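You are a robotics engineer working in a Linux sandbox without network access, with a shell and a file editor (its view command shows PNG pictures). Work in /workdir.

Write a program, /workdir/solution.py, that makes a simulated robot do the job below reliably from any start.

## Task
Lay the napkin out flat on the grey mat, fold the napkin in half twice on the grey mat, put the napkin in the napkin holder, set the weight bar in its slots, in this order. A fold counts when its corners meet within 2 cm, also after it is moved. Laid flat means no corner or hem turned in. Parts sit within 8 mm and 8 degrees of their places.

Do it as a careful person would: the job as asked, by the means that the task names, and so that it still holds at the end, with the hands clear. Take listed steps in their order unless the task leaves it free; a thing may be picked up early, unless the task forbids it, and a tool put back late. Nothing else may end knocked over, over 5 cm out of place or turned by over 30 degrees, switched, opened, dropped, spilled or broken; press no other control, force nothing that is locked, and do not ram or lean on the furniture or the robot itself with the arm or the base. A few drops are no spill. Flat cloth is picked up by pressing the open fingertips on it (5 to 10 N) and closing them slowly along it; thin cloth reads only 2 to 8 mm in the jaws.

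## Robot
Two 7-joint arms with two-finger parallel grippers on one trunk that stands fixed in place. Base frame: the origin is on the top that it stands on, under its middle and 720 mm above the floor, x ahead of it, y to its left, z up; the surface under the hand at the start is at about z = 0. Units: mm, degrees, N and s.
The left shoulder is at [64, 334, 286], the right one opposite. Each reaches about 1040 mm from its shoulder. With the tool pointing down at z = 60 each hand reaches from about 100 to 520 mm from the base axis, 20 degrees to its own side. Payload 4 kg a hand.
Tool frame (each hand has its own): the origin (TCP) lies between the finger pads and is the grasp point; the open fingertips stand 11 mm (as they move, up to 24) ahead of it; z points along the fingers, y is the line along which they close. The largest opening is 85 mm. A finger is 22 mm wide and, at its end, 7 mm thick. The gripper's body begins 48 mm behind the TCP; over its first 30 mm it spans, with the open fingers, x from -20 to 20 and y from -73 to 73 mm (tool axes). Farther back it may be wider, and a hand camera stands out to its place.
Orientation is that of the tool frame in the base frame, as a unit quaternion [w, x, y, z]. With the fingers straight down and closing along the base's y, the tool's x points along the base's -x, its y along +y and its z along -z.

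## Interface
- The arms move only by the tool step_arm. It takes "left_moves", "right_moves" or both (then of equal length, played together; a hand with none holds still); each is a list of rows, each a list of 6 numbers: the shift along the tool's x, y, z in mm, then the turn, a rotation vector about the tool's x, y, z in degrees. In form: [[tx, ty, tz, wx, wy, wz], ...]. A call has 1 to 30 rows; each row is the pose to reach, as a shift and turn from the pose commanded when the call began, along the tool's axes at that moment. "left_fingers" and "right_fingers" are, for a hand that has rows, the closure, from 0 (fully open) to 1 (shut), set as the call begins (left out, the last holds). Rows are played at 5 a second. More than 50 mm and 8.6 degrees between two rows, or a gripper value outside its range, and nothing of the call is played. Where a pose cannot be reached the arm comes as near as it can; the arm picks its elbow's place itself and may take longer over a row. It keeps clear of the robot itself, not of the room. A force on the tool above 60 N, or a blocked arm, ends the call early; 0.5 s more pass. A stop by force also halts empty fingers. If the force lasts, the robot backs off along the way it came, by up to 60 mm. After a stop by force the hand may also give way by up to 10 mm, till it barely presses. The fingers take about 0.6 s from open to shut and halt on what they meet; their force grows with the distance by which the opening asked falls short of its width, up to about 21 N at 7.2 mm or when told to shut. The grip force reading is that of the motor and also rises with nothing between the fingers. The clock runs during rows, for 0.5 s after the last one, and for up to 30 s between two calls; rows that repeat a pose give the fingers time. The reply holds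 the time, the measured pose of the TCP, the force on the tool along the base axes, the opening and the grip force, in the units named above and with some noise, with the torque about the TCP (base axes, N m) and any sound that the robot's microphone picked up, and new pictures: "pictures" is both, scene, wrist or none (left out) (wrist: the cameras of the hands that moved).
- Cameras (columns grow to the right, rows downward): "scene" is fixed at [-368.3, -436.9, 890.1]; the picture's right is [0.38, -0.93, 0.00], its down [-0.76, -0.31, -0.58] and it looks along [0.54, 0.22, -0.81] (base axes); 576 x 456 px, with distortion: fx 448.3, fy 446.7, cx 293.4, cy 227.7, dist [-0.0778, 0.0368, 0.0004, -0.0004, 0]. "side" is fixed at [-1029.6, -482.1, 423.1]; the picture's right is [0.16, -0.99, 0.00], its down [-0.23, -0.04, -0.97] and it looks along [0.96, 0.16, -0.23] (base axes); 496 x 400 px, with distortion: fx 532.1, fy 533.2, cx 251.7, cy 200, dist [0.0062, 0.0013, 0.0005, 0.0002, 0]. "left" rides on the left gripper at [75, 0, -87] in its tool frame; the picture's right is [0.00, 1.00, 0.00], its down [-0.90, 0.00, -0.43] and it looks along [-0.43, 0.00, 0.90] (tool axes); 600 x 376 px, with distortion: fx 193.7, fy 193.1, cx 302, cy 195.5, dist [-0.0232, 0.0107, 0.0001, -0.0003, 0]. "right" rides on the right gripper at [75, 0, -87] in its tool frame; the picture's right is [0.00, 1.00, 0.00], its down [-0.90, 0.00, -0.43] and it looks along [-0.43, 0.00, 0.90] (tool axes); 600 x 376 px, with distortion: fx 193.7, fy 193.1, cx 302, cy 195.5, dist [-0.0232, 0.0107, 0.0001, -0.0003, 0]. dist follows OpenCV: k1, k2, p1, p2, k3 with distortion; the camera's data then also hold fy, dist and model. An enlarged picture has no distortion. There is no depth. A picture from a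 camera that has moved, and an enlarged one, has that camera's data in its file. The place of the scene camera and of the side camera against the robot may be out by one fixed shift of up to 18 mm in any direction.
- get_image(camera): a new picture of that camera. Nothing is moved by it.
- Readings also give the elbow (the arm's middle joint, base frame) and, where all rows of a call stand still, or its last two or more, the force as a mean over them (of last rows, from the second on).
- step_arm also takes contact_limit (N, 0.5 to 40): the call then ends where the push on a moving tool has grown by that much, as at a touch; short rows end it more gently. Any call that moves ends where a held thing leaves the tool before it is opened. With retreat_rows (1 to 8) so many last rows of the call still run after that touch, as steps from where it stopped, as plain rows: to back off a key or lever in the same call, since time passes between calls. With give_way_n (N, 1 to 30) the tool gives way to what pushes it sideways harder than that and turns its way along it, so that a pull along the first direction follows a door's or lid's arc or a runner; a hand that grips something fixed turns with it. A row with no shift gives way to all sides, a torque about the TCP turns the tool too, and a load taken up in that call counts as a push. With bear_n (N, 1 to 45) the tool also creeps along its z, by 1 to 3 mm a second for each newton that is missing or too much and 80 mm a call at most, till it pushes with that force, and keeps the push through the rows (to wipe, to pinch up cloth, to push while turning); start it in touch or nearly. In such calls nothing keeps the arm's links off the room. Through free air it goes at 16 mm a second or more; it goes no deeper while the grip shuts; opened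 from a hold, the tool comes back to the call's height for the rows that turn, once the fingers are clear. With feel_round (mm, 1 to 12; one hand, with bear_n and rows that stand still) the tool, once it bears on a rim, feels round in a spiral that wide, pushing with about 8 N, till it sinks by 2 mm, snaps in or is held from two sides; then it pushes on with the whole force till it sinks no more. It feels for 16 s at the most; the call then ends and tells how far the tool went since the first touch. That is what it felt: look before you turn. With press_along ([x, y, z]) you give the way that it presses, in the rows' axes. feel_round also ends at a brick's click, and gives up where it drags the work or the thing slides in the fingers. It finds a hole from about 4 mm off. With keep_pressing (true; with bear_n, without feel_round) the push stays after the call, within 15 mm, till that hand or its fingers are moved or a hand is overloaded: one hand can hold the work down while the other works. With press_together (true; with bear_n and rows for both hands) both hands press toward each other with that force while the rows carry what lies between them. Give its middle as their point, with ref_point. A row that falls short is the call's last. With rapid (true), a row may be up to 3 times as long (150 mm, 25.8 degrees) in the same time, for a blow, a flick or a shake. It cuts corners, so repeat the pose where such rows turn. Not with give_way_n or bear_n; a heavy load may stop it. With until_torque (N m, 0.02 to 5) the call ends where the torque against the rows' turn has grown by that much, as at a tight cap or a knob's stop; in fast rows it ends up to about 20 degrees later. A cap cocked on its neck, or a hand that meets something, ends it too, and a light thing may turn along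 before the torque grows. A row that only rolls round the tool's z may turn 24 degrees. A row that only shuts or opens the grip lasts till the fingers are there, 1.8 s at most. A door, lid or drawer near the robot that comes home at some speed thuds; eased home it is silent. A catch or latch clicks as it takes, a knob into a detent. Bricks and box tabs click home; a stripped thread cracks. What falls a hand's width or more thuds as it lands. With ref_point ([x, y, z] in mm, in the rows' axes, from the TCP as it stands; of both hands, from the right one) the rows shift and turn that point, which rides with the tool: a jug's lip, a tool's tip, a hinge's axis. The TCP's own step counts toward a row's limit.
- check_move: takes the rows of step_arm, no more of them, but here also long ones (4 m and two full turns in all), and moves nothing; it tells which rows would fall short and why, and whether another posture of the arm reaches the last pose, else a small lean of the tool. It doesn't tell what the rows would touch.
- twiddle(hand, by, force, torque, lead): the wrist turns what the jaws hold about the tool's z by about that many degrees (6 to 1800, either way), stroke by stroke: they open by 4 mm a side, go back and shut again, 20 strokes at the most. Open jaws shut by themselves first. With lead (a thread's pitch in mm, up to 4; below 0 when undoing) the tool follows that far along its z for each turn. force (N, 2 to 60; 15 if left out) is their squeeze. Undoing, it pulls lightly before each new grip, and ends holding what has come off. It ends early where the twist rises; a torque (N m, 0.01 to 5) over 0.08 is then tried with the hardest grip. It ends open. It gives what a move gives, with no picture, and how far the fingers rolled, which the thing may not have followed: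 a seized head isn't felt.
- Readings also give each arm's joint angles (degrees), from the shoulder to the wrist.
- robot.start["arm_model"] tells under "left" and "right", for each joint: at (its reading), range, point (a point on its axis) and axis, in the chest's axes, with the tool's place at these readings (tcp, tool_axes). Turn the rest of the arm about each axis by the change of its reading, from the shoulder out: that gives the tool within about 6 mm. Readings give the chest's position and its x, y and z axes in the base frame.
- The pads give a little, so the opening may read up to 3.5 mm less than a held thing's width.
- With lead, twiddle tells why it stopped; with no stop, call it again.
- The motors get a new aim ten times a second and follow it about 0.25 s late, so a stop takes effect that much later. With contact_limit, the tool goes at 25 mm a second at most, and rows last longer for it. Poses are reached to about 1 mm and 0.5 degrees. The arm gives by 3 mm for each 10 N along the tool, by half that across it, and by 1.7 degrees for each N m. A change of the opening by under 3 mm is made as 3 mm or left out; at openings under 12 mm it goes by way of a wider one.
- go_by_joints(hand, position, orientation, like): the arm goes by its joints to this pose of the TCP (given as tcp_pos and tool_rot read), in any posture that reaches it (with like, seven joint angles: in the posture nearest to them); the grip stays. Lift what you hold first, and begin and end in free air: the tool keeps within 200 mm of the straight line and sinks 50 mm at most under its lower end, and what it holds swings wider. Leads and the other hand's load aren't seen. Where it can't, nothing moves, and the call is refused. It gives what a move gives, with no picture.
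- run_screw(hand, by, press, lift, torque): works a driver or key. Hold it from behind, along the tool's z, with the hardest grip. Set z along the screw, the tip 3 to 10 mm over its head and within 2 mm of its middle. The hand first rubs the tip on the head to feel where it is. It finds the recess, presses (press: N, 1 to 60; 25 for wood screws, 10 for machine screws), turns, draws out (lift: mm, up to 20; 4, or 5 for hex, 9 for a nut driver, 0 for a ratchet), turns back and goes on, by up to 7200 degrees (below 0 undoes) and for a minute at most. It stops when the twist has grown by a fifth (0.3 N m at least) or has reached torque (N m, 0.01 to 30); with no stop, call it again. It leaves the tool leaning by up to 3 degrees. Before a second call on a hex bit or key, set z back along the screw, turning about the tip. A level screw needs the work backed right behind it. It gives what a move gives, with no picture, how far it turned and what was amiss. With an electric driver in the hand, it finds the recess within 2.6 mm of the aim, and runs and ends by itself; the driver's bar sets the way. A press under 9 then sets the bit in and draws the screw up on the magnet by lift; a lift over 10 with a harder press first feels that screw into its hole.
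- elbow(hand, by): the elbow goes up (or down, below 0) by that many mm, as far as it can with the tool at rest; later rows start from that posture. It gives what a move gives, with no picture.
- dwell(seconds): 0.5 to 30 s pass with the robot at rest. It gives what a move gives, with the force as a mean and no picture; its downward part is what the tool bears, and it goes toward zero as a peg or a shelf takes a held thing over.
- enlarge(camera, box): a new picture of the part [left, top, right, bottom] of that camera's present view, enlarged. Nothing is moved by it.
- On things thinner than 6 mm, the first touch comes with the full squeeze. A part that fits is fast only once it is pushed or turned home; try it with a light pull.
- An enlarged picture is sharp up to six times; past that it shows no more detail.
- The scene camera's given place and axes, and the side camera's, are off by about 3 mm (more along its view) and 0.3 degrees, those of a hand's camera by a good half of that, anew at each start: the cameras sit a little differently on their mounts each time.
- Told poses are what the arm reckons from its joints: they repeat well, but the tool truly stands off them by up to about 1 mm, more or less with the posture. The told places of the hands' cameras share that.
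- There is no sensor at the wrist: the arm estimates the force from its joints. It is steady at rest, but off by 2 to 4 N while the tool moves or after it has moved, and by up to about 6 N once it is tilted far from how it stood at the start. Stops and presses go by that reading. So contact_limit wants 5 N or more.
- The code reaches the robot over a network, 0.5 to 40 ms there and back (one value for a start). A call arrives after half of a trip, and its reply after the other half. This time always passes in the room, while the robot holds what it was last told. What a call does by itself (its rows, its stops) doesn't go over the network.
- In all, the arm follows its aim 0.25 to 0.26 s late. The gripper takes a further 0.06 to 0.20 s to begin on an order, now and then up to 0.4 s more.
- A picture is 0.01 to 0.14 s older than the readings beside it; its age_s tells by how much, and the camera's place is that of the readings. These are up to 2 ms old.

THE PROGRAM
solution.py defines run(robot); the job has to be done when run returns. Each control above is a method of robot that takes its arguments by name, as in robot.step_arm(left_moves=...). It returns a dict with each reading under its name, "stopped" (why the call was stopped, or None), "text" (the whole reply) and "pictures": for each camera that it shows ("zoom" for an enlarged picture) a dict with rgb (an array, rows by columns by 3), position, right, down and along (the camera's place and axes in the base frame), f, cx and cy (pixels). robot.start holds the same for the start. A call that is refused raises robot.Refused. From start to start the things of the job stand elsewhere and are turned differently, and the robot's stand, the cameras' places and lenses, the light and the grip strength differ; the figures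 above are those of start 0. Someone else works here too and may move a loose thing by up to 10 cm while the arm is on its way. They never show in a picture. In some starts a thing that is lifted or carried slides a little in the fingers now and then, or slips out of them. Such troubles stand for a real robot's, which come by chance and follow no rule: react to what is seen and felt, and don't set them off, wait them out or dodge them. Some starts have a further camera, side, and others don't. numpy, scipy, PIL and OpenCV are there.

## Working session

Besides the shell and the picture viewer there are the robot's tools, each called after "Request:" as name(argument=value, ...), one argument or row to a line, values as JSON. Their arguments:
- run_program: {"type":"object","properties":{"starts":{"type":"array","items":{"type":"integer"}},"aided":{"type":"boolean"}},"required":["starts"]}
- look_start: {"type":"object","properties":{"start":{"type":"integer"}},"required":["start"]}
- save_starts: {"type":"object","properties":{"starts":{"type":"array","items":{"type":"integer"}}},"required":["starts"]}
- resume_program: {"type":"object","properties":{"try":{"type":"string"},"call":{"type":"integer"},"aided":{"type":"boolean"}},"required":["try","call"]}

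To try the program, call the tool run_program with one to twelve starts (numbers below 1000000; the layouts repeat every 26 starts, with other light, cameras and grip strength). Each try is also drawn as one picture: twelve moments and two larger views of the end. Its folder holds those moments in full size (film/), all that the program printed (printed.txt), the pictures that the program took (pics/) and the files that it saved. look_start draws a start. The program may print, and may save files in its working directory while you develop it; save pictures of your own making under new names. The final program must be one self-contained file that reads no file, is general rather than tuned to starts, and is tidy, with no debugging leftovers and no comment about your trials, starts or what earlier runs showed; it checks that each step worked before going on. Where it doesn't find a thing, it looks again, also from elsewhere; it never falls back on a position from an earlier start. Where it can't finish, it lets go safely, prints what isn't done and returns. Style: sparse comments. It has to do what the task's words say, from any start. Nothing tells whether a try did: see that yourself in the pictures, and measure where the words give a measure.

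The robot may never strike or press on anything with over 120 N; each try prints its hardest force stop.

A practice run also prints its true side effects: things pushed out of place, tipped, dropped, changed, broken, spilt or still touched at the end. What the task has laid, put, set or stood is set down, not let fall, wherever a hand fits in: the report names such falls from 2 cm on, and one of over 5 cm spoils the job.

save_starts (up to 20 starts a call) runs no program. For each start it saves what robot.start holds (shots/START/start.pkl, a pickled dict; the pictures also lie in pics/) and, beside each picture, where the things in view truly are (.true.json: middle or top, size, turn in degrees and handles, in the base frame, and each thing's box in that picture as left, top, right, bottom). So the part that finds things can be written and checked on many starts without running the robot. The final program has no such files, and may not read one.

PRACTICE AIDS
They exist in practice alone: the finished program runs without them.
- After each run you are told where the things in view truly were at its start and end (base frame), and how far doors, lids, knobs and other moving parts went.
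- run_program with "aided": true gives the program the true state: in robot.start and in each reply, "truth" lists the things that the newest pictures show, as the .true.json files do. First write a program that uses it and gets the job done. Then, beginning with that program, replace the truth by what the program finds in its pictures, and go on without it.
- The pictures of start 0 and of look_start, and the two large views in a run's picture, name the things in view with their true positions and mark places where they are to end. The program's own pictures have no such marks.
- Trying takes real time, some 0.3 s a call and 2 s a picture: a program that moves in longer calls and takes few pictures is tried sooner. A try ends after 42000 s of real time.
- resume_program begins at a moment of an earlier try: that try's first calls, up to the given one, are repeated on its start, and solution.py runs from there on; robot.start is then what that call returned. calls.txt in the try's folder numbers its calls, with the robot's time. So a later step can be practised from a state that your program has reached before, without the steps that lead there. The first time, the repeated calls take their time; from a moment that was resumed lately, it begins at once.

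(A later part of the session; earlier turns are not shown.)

View /workdir/w/m0.png

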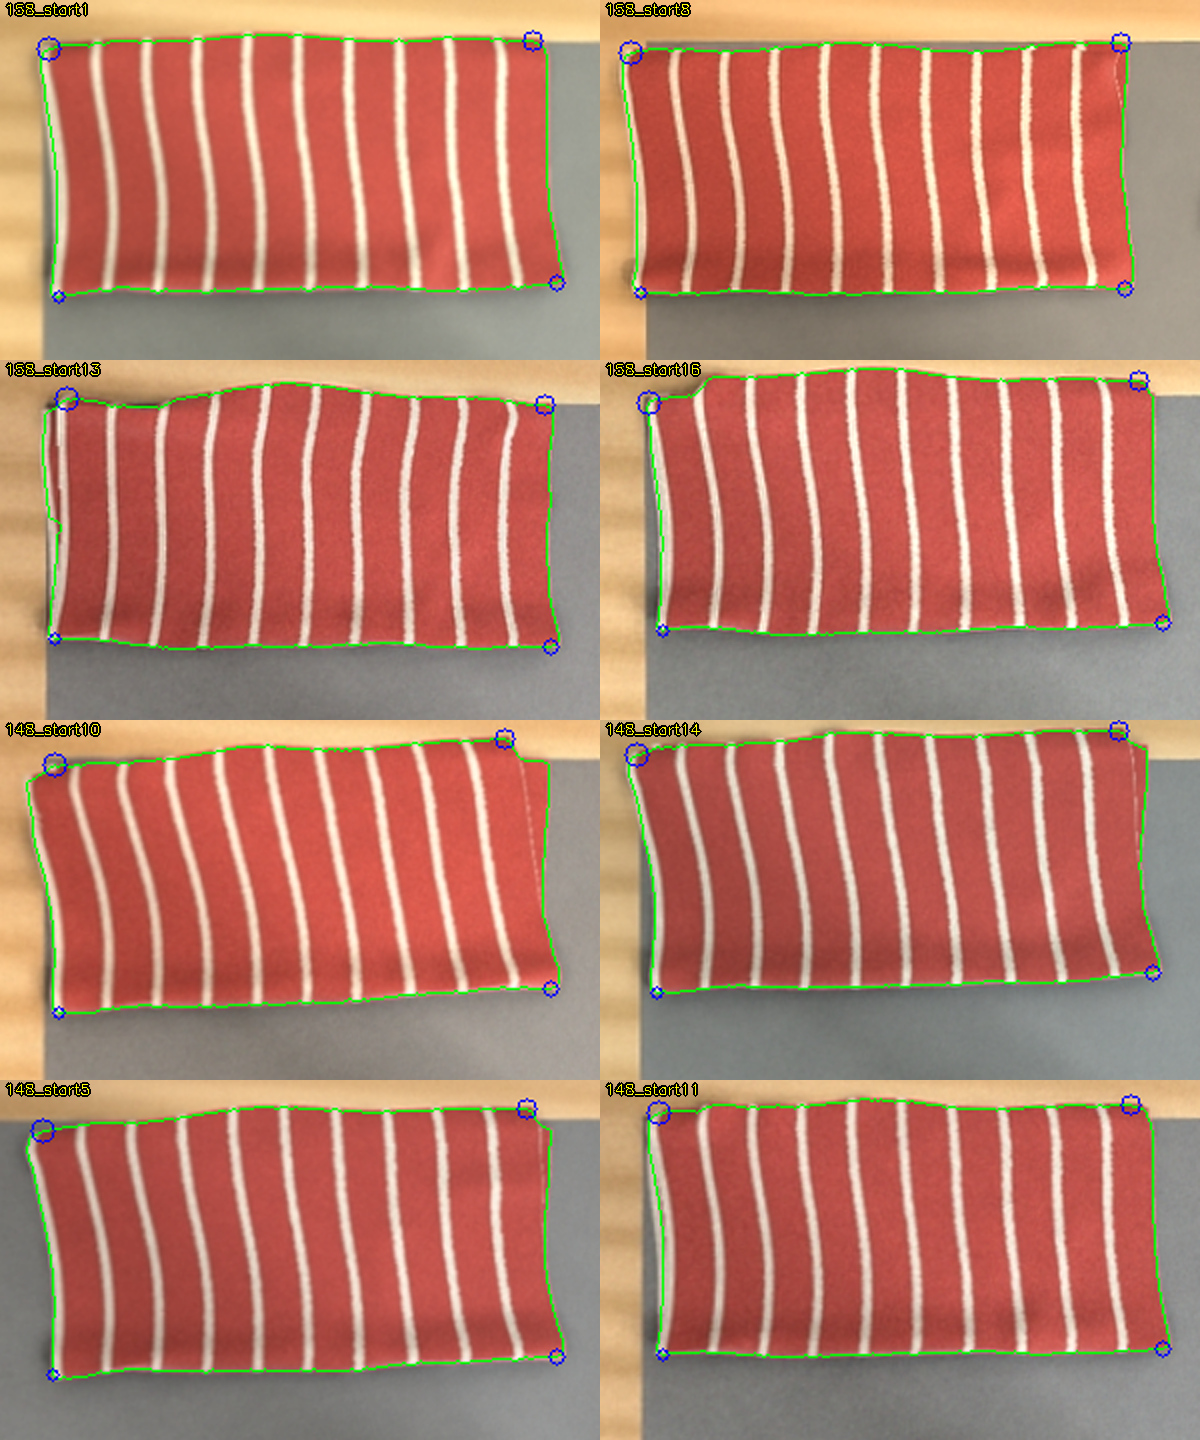

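```bash
cd /workdir; wc -l src/*.py; cat mk.sh; cat src/a_core.py
```

```text
  178 src/a_core.py
  254 src/b_see.py
  100 src/c_hands.py
  381 src/d_job.py
  913 total
cd /workdir
if [ -n "$1" ]; then cat src/*.py w/dev.py > solution.py; [ -f "$1" ] && cat "$1" >> solution.py; else cat src/*.py > solution.py; fi
python3 -m py_compile solution.py && wc -l solution.py
"""Lay a napkin flat, fold it twice, put it in its holder and set the weight bar on it."""
from itertools import combinations

import cv2
import numpy as np
from scipy.spatial.transform import Rotation

HANDS = ('left', 'right')
TIP = 24.0                                 # shut fingertips ahead of the TCP
WRIST = 333.0                              # wrist behind the shut fingertips
CAMERA = np.array([75.0, 0.0, -87.0])      # hand camera in the tool frame
OPENING = 85.0
BASES = {'left': np.array([60.0, 330.0]), 'right': np.array([60.0, -330.0])}
BASE_RADIUS = 46.0                         # of the arms' feet and of the trunk's foot
HOVER = 75.0

SIDE = 375.0                               # of the napkin
BITE, INSET = 31.0, 7.5                    # cloth gathered at a corner; fingers' middle from the side hem
DEPTH = 31.0                               # of a grip on the faces of the cloth
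GRIP = 16.0                                # from the corner, for the second fold
HELD = 33.0                                # cloth between the pads once they have shut
STAGGER = 4.0                              # of the first fold's layers; the second fold takes it up
MAT = [(0, 230, 260)]                      # shapes seen from above, as boxes: offset, half length, half width
HOLDER = [(0, 117.5, 117.5)]
BAR = [(-68, 54, 5), (68, 54, 5), (-124.7, 3.3, 14), (124.7, 3.3, 14)]
BAR_END = [(0, 3.3, 14)]
KNOB = [(0, 11, 11)]
RIM, POSTS = 20.0, 42.0                    # heights of the holder


class Failed(Exception):
    pass


def unit(v):
    v = np.asarray(v, float)
    return v / max(np.linalg.norm(v), 1e-9)


def heading(v):
    return float(np.degrees(np.arctan2(v[1], v[0])))


def direction(degrees):
    return np.array([np.cos(np.radians(degrees)), np.sin(np.radians(degrees))])


def left_of(v):
    return np.array([-v[1], v[0]])


def wrap(degrees, low, period=180.0):
    return (degrees - low) % period + low


def at(p, z):
    return np.array([p[0], p[1], z], float)


def each(value, hand):
    return value[hand] if isinstance(value, dict) else value


def tool(yaw, toward=180.0, lean=0.0):
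    """Fingers down, closing along the heading yaw + 90, their tips swung to the heading `toward`."""
    axis = at(-left_of(direction(toward)), 0)
    turn = Rotation.from_rotvec(axis * lean, degrees=True) * Rotation.from_euler('z', yaw, degrees=True)
    return turn.as_matrix() @ np.diag([-1.0, 1.0, -1.0])


def slanted(yaw=0.0):
    """The tool leaning so that its camera looks straight down."""
    return tool(yaw, yaw + 180, 25)


def reachable(hand, p, yaw, free=False):
    """The most upright tool that reaches p; unless free, it leans only about its closing axis."""
    out = np.asarray(p[:2]) - BASES[hand]
    back = unit(out) if free else direction(yaw) * np.sign(direction(yaw) @ out)
    for lean in range(0, 41):
        if np.linalg.norm(out + back * WRIST * np.sin(np.radians(lean))) > 268:
            return tool(yaw, heading(-back), lean)
    return None


def touch_height(R, opening):
    """Height of the shut fingertips' place at which the fingers meet the table."""
    drawn_back = np.interp(opening, [0, 40, 50, 65, 85], [0, 0, 1.5, 5, 12])
    return 11 * abs(R[2, 0]) + (7 + opening / 2) * abs(R[2, 1]) + drawn_back * R[2, 2]


class Arms:
    """Moves the hands; a pose is (place of the shut fingertips, rotation matrix)."""

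    def __init__(self, robot):
        self.robot = robot
        self.now = robot.start
        self.shut = dict.fromkeys(HANDS, False)

    def pose(self, hand):
        w, x, y, z = self.now[hand + '_tool_rot']
        R = Rotation.from_quat([x, y, z, w]).as_matrix()
        return np.array(self.now[hand + '_tcp_pos'], float) + TIP * R[:, 2], R

    def tip(self, hand):
        return self.pose(hand)[0]

    def width(self, hand):
        return self.now[hand + '_grip_width']

    def force(self, hand):
        return np.array(self.now[hand + '_wrist_force'], float)

    def step(self, rows, opening=None, **options):
        for hand, moves in rows.items():
            options[hand + '_moves'] = moves
            if opening is not None:
                options[hand + '_fingers'] = float(1 - each(opening, hand) / OPENING)
                self.shut[hand] = each(opening, hand) == 0
        self.now = self.robot.step_arm(**options)
        stopped = self.now['stopped']
        if stopped and 'held thing' not in stopped and 'contact_limit' not in options:
            raise Failed('an arm was stopped: ' + stopped)
        return not stopped

    def stay(self, hands, rows=1, **options):
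        return self.step({hand: [[0.0] * 6] * rows for hand in hands}, **options)

    def move(self, routes, pace=44.0, **options):
        """Takes each hand through its list of poses, in step with the other. False if it was stopped."""
        paths = {hand: [self.pose(hand)] for hand in routes}
        for leg in range(max(map(len, routes.values()))):
            legs, count = {}, 1
            for hand, route in routes.items():
                p0, R0 = paths[hand][-1]
                p1, R1 = route[min(leg, len(route) - 1)]
                turn = Rotation.from_matrix(R0.T @ R1).as_rotvec()
                legs[hand] = p0, p1 - p0, R0, turn
                count = max(count, np.linalg.norm(p1 - p0) / pace, np.degrees(np.linalg.norm(turn)) / 7.8)
            count = int(np.ceil(count))
            for hand, (p0, shift, R0, turn) in legs.items():
                paths[hand] += [(p0 + shift * k / count, R0 @ Rotation.from_rotvec(turn * k / count).as_matrix())
                                for k in range(1, count + 1)]
        total = len(next(iter(paths.values())))
        for first in range(1, total, 30):
            rows = {hand: self.rows(hand, path[first:first + 30]) for hand, path in paths.items()}
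            if not self.step(rows, **options):
                return False
            if any(np.linalg.norm(self.tip(hand) - path[:first + 30][-1][0]) > 12 for hand, path in paths.items()):
                raise Failed('an arm could not reach its place')
        return True

    def rows(self, hand, path):
        p0, R0 = self.pose(hand)
        return [[*map(float, R0.T @ (p - TIP * R[:, 2] - p0 + TIP * R0[:, 2])),
                 *map(float, Rotation.from_matrix(R0.T @ R).as_rotvec(degrees=True))] for p, R in path]

    def swing(self, hand, pose, like):
        """Goes to a pose by the joints, in the posture nearest to the given angles."""
        p, R = pose
        x, y, z, w = map(float, Rotation.from_matrix(R).as_quat())
        self.now = self.robot.go_by_joints(hand=hand, position=list(map(float, p - TIP * R[:, 2])), orientation=[w, x, y, z], like=like)
        if self.now['stopped']:
            raise Failed('an arm was stopped: ' + self.now['stopped'])

    def raise_elbows(self):
        for hand in HANDS:
            if abs(self.now[hand + '_joint angles'][2]) > 55:
                self.now = self.robot.elbow(hand=hand, by=300)

    def shift(self, shifts, **options):
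        return self.move({hand: [(self.tip(hand) + d, self.pose(hand)[1])] for hand, d in shifts.items()}, **options)


def camera_pose(place, R):
    return np.asarray(place, float) - R @ CAMERA + TIP * R[:, 2], R
```

```bash
cd /workdir; cat src/b_see.py
```

```text
def project(picture, points):
    axes = np.array([picture['right'], picture['down'], picture['along']], float)
    q = (np.asarray(points, float) - picture['position']) @ axes.T
    x, y = (q[..., i] / np.maximum(q[..., 2], 1e-3) for i in (0, 1))
    if picture.get('dist') is not None:
        k1, k2, p1, p2, k3 = picture['dist']
        r2 = np.minimum(x * x + y * y, 6.0)
        k = 1 + r2 * (k1 + r2 * (k2 + r2 * k3))
        x, y = (x * k + 2 * p1 * x * y + p2 * (r2 + 2 * x * x), y * k + p1 * (r2 + 2 * y * y) + 2 * p2 * x * y)
    return np.stack([picture['cx'] + picture['f'] * x, picture['cy'] + picture.get('fy', picture['f']) * y], -1)


def disc(radius):
    return cv2.getStructuringElement(cv2.MORPH_ELLIPSE, (2 * int(radius) + 1,) * 2)


def opened(mask, radius):
    return cv2.morphologyEx(mask.astype(np.uint8), cv2.MORPH_OPEN, disc(radius)) > 0


def closed(mask, radius):
    return cv2.morphologyEx(mask.astype(np.uint8), cv2.MORPH_CLOSE, disc(radius)) > 0


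def grown(mask, radius):
    return cv2.dilate(mask.astype(np.uint8), disc(radius)) > 0


def largest(mask):
    count, labels, stats, _ = cv2.connectedComponentsWithStats(mask.astype(np.uint8))
    return labels == 1 + np.argmax(stats[1:, cv2.CC_STAT_AREA]) if count > 1 else mask


class Plan:
    """A picture redrawn as seen from straight above, on a level plane; rows run along x, columns along y."""

    def __init__(self, picture, low, high, z=0.0, cell=1.5, fingers=False):
        self.low, self.cell = np.array(low, float), cell
        x, y = np.meshgrid(np.arange(low[0], high[0], cell), np.arange(low[1], high[1], cell), indexing='ij')
        self.xy = np.stack([x, y], -1)
        uv = project(picture, np.stack([x, y, np.full_like(x, z)], -1)).astype(np.float32)
        height, width = picture['rgb'].shape[:2]
        self.seen = self.clear = (uv > 1).all(-1) & (uv < [width - 2, height - 2]).all(-1)
        if fingers:
            u, v = (uv - [picture['cx'], picture['cy']]).transpose(2, 0, 1) / picture['f']
            self.clear = self.seen & ((v < 0.05) | (np.abs(u) > 0.6 + v))
        self.rgb = cv2.remap(np.asarray(picture['rgb'], np.float32), uv[..., 0], uv[..., 1], cv2.INTER_LINEAR,
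                             borderMode=cv2.BORDER_REPLICATE) + 4

    def outline(self, mask):
        contours, _ = cv2.findContours(mask.astype(np.uint8), cv2.RETR_EXTERNAL, cv2.CHAIN_APPROX_NONE)
        return max(contours, key=len)[:, 0, ::-1] * self.cell + self.low

    def wood(self):
        """About one on the wooden top, about zero on everything grey, black or red."""
        yellow = cv2.GaussianBlur(self.rgb[..., 1] - self.rgb[..., 2], (0, 0), 0.7)
        low, high = np.percentile(yellow[self.seen], (15, 92))
        return np.clip((yellow - low) / max(high - low, 10), 0, 0.8) / 0.8

    def match(self, values, boxes, yaws, where=True):
        """Score, place and heading at which a shape stands out best; a box is (offset, half length, half width)."""
        half = int((max(np.hypot(abs(offset) + a, b) for offset, a, b in boxes) + 10) / self.cell)
        grid = np.stack(np.mgrid[-half:half + 1, -half:half + 1], -1).astype(np.float32) * self.cell
        best = (-np.inf, None, None)
        for yaw in yaws:
            u, v = grid @ direction(yaw), grid @ left_of(direction(yaw))
            inside = np.max([np.minimum(a - abs(u - offset), b - abs(v)) for offset, a, b in boxes], 0)
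            shape = np.clip(inside / self.cell + 0.5, 0, 1).astype(np.float32)
            kernel = shape - cv2.GaussianBlur(shape, (0, 0), 5 / self.cell)
            score = cv2.filter2D(values.astype(np.float32), -1, kernel / (kernel * shape).sum())
            score = np.where(where, score, -1)
            index = np.unravel_index(np.argmax(score), score.shape)
            if score[index] > best[0]:
                best = float(score[index]), self.xy[index].copy(), float(yaw)
        return best

    def corner(self, mask, guess, outward, reach=45.0):
        """The mask's corner near a guess and the directions of its two hems, the clockwise one first."""
        contours, _ = cv2.findContours(mask.astype(np.uint8), cv2.RETR_EXTERNAL, cv2.CHAIN_APPROX_NONE)
        cells = np.concatenate([np.zeros((0, 2), int)] + [c[:, 0, ::-1] for c in contours if len(c) > 80])
        points = cells[~grown(~self.clear, 5 / self.cell)[tuple(cells.T)]] * self.cell + self.low
        near = points[np.linalg.norm(points - guess, axis=1) < reach]
        if len(near) < 20:
            return None
        tip = near[np.argmax(near @ outward)]
        away = np.linalg.norm(points - tip, axis=1)
        lines = []
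        for side in (1, -1):
            hem = points[(away > 7) & (away < 36) & (side * (points - tip) @ left_of(outward) > 0)]
            if len(hem) < 10:
                return None
            line = cv2.fitLine(hem.astype(np.float32), cv2.DIST_HUBER, 1.0, 0.01, 0.01)[:, 0].astype(float)
            lines.append((line[2:], line[:2] * np.sign(line[:2] @ (line[2:] - tip))))
        (a, u), (b, v) = lines
        if abs(u @ v) > 0.6:
            return None
        crossing = a + np.linalg.solve(np.array([u, -v]).T, b - a)[0] * u
        return (crossing if np.linalg.norm(crossing - tip) < 8 else tip), u, v

    def edge(self, mask, p, way, half=6.0):
        """The point at which a line from p leaves the mask for good."""
        offsets = self.xy[mask] - p
        along = offsets[np.abs(offsets @ left_of(way)) < half] @ way
        if len(along) < 30:
            raise Failed('the napkin is not where it was expected')
        return p + way * np.sort(along)[-int(half / self.cell)]

    def stripes(self):
        return opened(self.cloth() & ~self.red(), 1.5 / self.cell)

    def first_stripe(self, p, way):
        """How far from p the middle of the first stripe lies that crosses a line, or None."""
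        offsets = self.xy[self.stripes()] - p
        along = offsets[(np.abs(offsets @ left_of(way)) < 8) & (offsets @ way > 22) & (offsets @ way < 75)] @ way
        if len(along) * self.cell ** 2 < 50:
            return None
        return np.median(along[along < np.percentile(along, 5) + 10])

    def stripe_ends(self, start):
        """Where the stripes that cross the row at x = start end or jump sideways, as they do at an upper hem."""
        _, labels = cv2.connectedComponents(self.stripes().astype(np.uint8))
        first, span, ends = int((start - self.low[0]) / self.cell), int(2.5 / self.cell), []
        for label in np.unique(labels[first])[1:]:
            stripe = (labels == label)[first:]
            rows = np.count_nonzero(stripe.any(1))
            if rows * self.cell > 20:
                middle = (stripe[:rows] * self.xy[0, :, 1]).sum(1) / stripe[:rows].sum(1)
                jumps = np.abs(middle[2 * span:] - middle[:-2 * span])[:-span // 2]
                last = np.argmax(jumps) + span if jumps.max() > 3.5 else rows - 1
                ends.append((start + last * self.cell, middle[last - span]))
        return np.array(ends).reshape(-1, 2)

    def red(self):
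        r, g, b = np.log(cv2.GaussianBlur(self.rgb, (0, 0), 0.7)).transpose(2, 0, 1)
        return (r + b - 2 * g > 0.26) & (r - g > 0.3) & (r > np.log(35)) & self.seen

    def cloth(self):
        """The red cloth together with its light stripes."""
        red = opened(self.red(), 1)
        if not red.any():
            return red
        r, g, b = cv2.GaussianBlur(self.rgb, (0, 0), 0.7).transpose(2, 0, 1).copy()
        spread = 6 / self.cell
        shade = cv2.GaussianBlur(r * red, (0, 0), spread) / (cv2.GaussianBlur(red.astype(np.float32), (0, 0), spread) + 1e-6)
        stripes = b > 1.2 * cv2.morphologyEx(b, cv2.MORPH_OPEN, disc(10 / self.cell))
        stripes &= grown(red, 10 / self.cell) & self.seen & (r > 0.88 * shade)
        inner = stripes & closed(red, 6 / self.cell)
        stripes &= g / b < 1.07 * np.median((g / b)[inner if inner.any() else red])
        return opened(closed(red | stripes, 4.5 / self.cell), 4.5 / self.cell)


def solid(plan):
    return 1 - plan.wood()


def slender(mat):
    """Marks what is narrow: on the wood by its want of yellow, on the mat by its brightness."""
    def feature(plan):
        grey = plan.rgb.mean(-1)
        around = cv2.medianBlur(np.clip(grey, 0, 255).astype(np.uint8), 2 * int(17 / plan.cell) + 1) + 1.0
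        on_mat = (np.abs(plan.xy - mat) < np.add(MAT[0][1:], 3)).all(-1)
        return np.where(on_mat, np.clip(2 * np.abs(grey / around - 1), 0, 0.5),
                        cv2.morphologyEx(plan.wood(), cv2.MORPH_BLACKHAT, disc(10 / plan.cell)))
    return feature


def locate(picture, feature, boxes, z, low, high, yaws):
    """Finds a shape whose middle lies between two points, at first roughly and then finely."""
    size = max(np.hypot(abs(offset) + a, b) for offset, a, b in boxes) + 20
    for cell in (2.0, 0.8):
        plan = Plan(picture, np.subtract(low, size), np.add(high, size), z, cell)
        where = ((plan.xy >= low) & (plan.xy <= high)).all(-1)
        score, place, yaw = plan.match(feature(plan), boxes, yaws, where)
        low, high, yaws = place - 5, place + 5, yaw + np.arange(-1.5, 1.6, 0.25)
    return score, place, yaw


def polygon_area(points):
    x, y = points[..., 0], points[..., 1]
    return (x * np.roll(y, -1, -1) - y * np.roll(x, -1, -1)).sum(-1) / 2


class Cloth:
    """The napkin's outline. Corners go near-left, near-right, far-right, far-left; side i starts at corner i."""

    def __init__(self, plan, mask):
        self.outline = plan.outline(mask)
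        if polygon_area(self.outline) < 0:
            self.outline = self.outline[::-1]
        self.area = polygon_area(self.outline)
        self.contour = self.outline.astype(np.float32)
        hull = cv2.approxPolyDP(cv2.convexHull(self.contour), 2.0, True)[:, 0].astype(float)
        if len(hull) < 4:
            hull = cv2.convexHull(self.contour)[:, 0].astype(float)
        fours = hull[np.array(list(combinations(range(len(hull)), 4)))]
        four = fours[np.argmax(np.abs(polygon_area(fours)))]
        if polygon_area(four) < 0:
            four = four[::-1]
        sides = np.array([unit(v) for v in np.roll(four, -1, 0) - four])
        self.corners = np.roll(four, -np.argmax(np.roll(sides[:, 1], 2) - sides[:, 1]), 0)
        self.lengths = np.linalg.norm(np.roll(self.corners, -1, 0) - self.corners, axis=1)
        self.centre = self.corners.mean(0)
        self.square = np.array([self.sharp_corner(i) for i in range(4)])
        near_left, near_right, far_right, far_left = self.square
        self.far = unit(far_left + far_right - near_left - near_right - left_of(far_left + near_left - far_right - near_right))

    def measures(self, width, depth, slack, fill):
        """Whether the outline is a rectangle of about that size."""
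        diagonals = np.linalg.norm(self.corners[:2] - self.corners[2:], axis=1)
        return (np.all(np.abs(self.lengths - [width, depth] * 2) < slack) and np.ptp(diagonals) < 2 * slack
                and self.area > fill * width * depth)

    def middle(self):
        moments = cv2.moments(self.contour)
        return np.array([moments['m10'], moments['m01']]) / moments['m00']

    def side_points(self, i):
        a, b = (np.argmin(np.linalg.norm(self.outline - self.corners[k % 4], axis=1)) for k in (i, i + 1))
        return np.roll(self.outline, -a, 0)[:(b - a) % len(self.outline) + 1]

    def sharp_corner(self, i):
        """Where the two hems that meet at a corner cross."""
        lines = []
        for side in (i - 1, i):
            points = self.side_points(side)
            away = np.linalg.norm(points - self.corners[i], axis=1)
            points = points[(away > 10) & (away < 60)].astype(np.float32)
            if len(points) < 5:
                return self.corners[i]
            lines.append(cv2.fitLine(points, cv2.DIST_HUBER, 1.5, 0.01, 0.01)[:, 0].astype(float))
        a, b = lines
        t = np.linalg.lstsq(np.array([a[:2], -b[:2]]).T, b[2:] - a[2:], rcond=1e-2)[0]
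        crossing = a[2:] + t[0] * a[:2]
        return crossing if np.linalg.norm(crossing - self.corners[i]) < 15 else self.corners[i]

    def depth(self, p):
        """How far p lies inside the outline."""
        return cv2.pointPolygonTest(self.contour, (float(p[0]), float(p[1])), True)

    def inside(self, p, depth):
        """The first point from p toward the middle that lies so deep inside the outline."""
        way = unit(self.centre - p)
        for t in np.arange(0, np.linalg.norm(self.centre - p), 2.0):
            if self.depth(p + t * way) >= depth:
                return p + t * way
        return self.centre

    def hem(self, corner, side, reach=70.0):
        """The direction in which a side leaves one of its corners."""
        points = self.side_points(side)
        near = np.linalg.norm(points - self.corners[corner], axis=1) < reach
        return unit(points[near].mean(0) - self.corners[corner])
```

```bash
cd /workdir; cat src/c_hands.py
```

```text
class Hands(Arms):
    """What the fingers can do with cloth. Goals map a hand to (place on the table, rotation matrix)."""

    def hover(self, goals, opening=None, height=HOVER, **options):
        self.move({hand: [(at(p, height), R)] for hand, (p, R) in goals.items()}, opening=opening, pictures='wrist', **options)

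    def rise(self, hands, height=HOVER, **options):
        self.move({hand: [(at(self.tip(hand), height), self.pose(hand)[1])] for hand in hands}, **options)

    def press(self, goals, opening, force=8.0, level=0.0):
        """Sets the fingertips down; gives the height at which each hand found the cloth."""
        lowest = {hand: touch_height(R, each(opening, hand)) for hand, (_, R) in goals.items()}
        self.move({hand: [(at(p, level + z + lowest[hand]), R) for z in (25, 1.5)] for hand, (p, R) in goals.items()}, pace=25)
        for _ in range(5):
            self.stay(goals, 2, bear_n=force)
            if all(-self.force(hand) @ self.pose(hand)[1][:, 2] > force - 2.5 for hand in goals):
                break
        return {hand: self.tip(hand)[2] - lowest[hand] for hand in goals}

    def glide(self, goals, opening, floors, **options):
        self.move({hand: [(at(p, floors[hand] + touch_height(R, each(opening, hand))), R)] for hand, (p, R) in goals.items()},
                  opening=opening, **options)

    def drag(self, starts, ends, pace=20):
        """Presses shut fingers on the cloth and slides it."""
        self.hover(starts, 0)
        self.glide(ends, 0, self.press(starts, 0), pace=pace)
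        self.shift({hand: -70 * self.pose(hand)[1][:, 2] for hand in ends})

    def pinch(self, goals, opening):
        """Gathers a ridge of cloth in each hand."""
        self.press(goals, opening)
        self.stay(goals, 1, bear_n=8.0, opening=0)
        self.settle(goals)

    def settle(self, hands):
        """A ridge that wedges the fingers settles when they let go and shut again."""
        for opening in (24, 32, 40):
            wedged = [hand for hand in hands if self.width(hand) > 5.5]
            if wedged:
                self.stay(wedged, 1, opening=opening)
                self.stay(wedged, 1, opening=0)
        self.check_grip(hands)

    def holds(self, hand):
        return self.shut[hand] and self.width(hand) > 0.6

    def check_grip(self, hands):
        if not all(self.holds(hand) for hand in hands):
            raise Failed('the fingers are empty')

    def carry(self, routes, **options):
        if not self.move(routes, **options):
            self.stay(routes)
            self.check_grip(routes)
            self.move({hand: route[-1:] for hand, route in routes.items()}, **options)
        self.check_grip(routes)

    def one_finger(self, posts, way, yaws, openings, gap, level=0.0):
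        """One finger of each hand stands at its post, pressing, while the other moves just above the table."""
        def goals(opening):
            lean = {hand: min(np.degrees(np.arcsin(gap / (each(opening, hand) + 7))), 10) for hand in posts}
            return {hand: (p + each(opening, hand) / 2 * way, tool(yaws[hand], heading(way), lean[hand]))
                    for hand, p in posts.items()}
        self.move({hand: [(at(p, 45), R)] for hand, (p, R) in goals(openings[0]).items()}, opening=openings[0])
        floors = self.press(goals(openings[0]), openings[0], 7.0, level)
        for opening in openings[1:]:
            self.glide(goals(opening), opening, floors)

    def plan(self, hand, middle, level=1.5, reach=110):
        """The surroundings of a point in the hand's newest picture."""
        return Plan(self.now['pictures'][hand], middle - reach, middle + reach, level, 0.75, fingers=True)

    def corner(self, hand, guess, outward, level=1.5):
        plan = self.plan(hand, guess, level)
        found = plan.corner(plan.cloth(), guess, unit(outward))
        if found is None:
            raise Failed('a corner of the napkin is not where it was expected')
        return found


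class Edge:
    """The side of the napkin that the hands work on: its outward direction, and each hand's end and yaw."""

    def __init__(self, out, left, yaws):
        self.out, self.sides, self.yaws = out, {'left': left, 'right': -left}, yaws

    def place(self, hand, corner, ahead, inset=INSET):
        return corner + ahead * self.out - inset * self.sides[hand]

    def goals(self, corners, ahead, inset=INSET, lean=0.0):
        return {hand: (self.place(hand, p, each(ahead, hand), each(inset, hand)), tool(self.yaws[hand], heading(-self.out), each(lean, hand)))
                for hand, p in corners.items()}

    def route(self, corners, *stations):
        """Poses beside the corners; a station is (how far ahead, height, lean of the tips against that way)."""
        return {hand: [(at(self.place(hand, p, each(ahead, hand)), each(z, hand)), tool(self.yaws[hand], heading(-self.out), each(lean, hand)))
                       for ahead, z, lean in stations] for hand, p in corners.items()}
```

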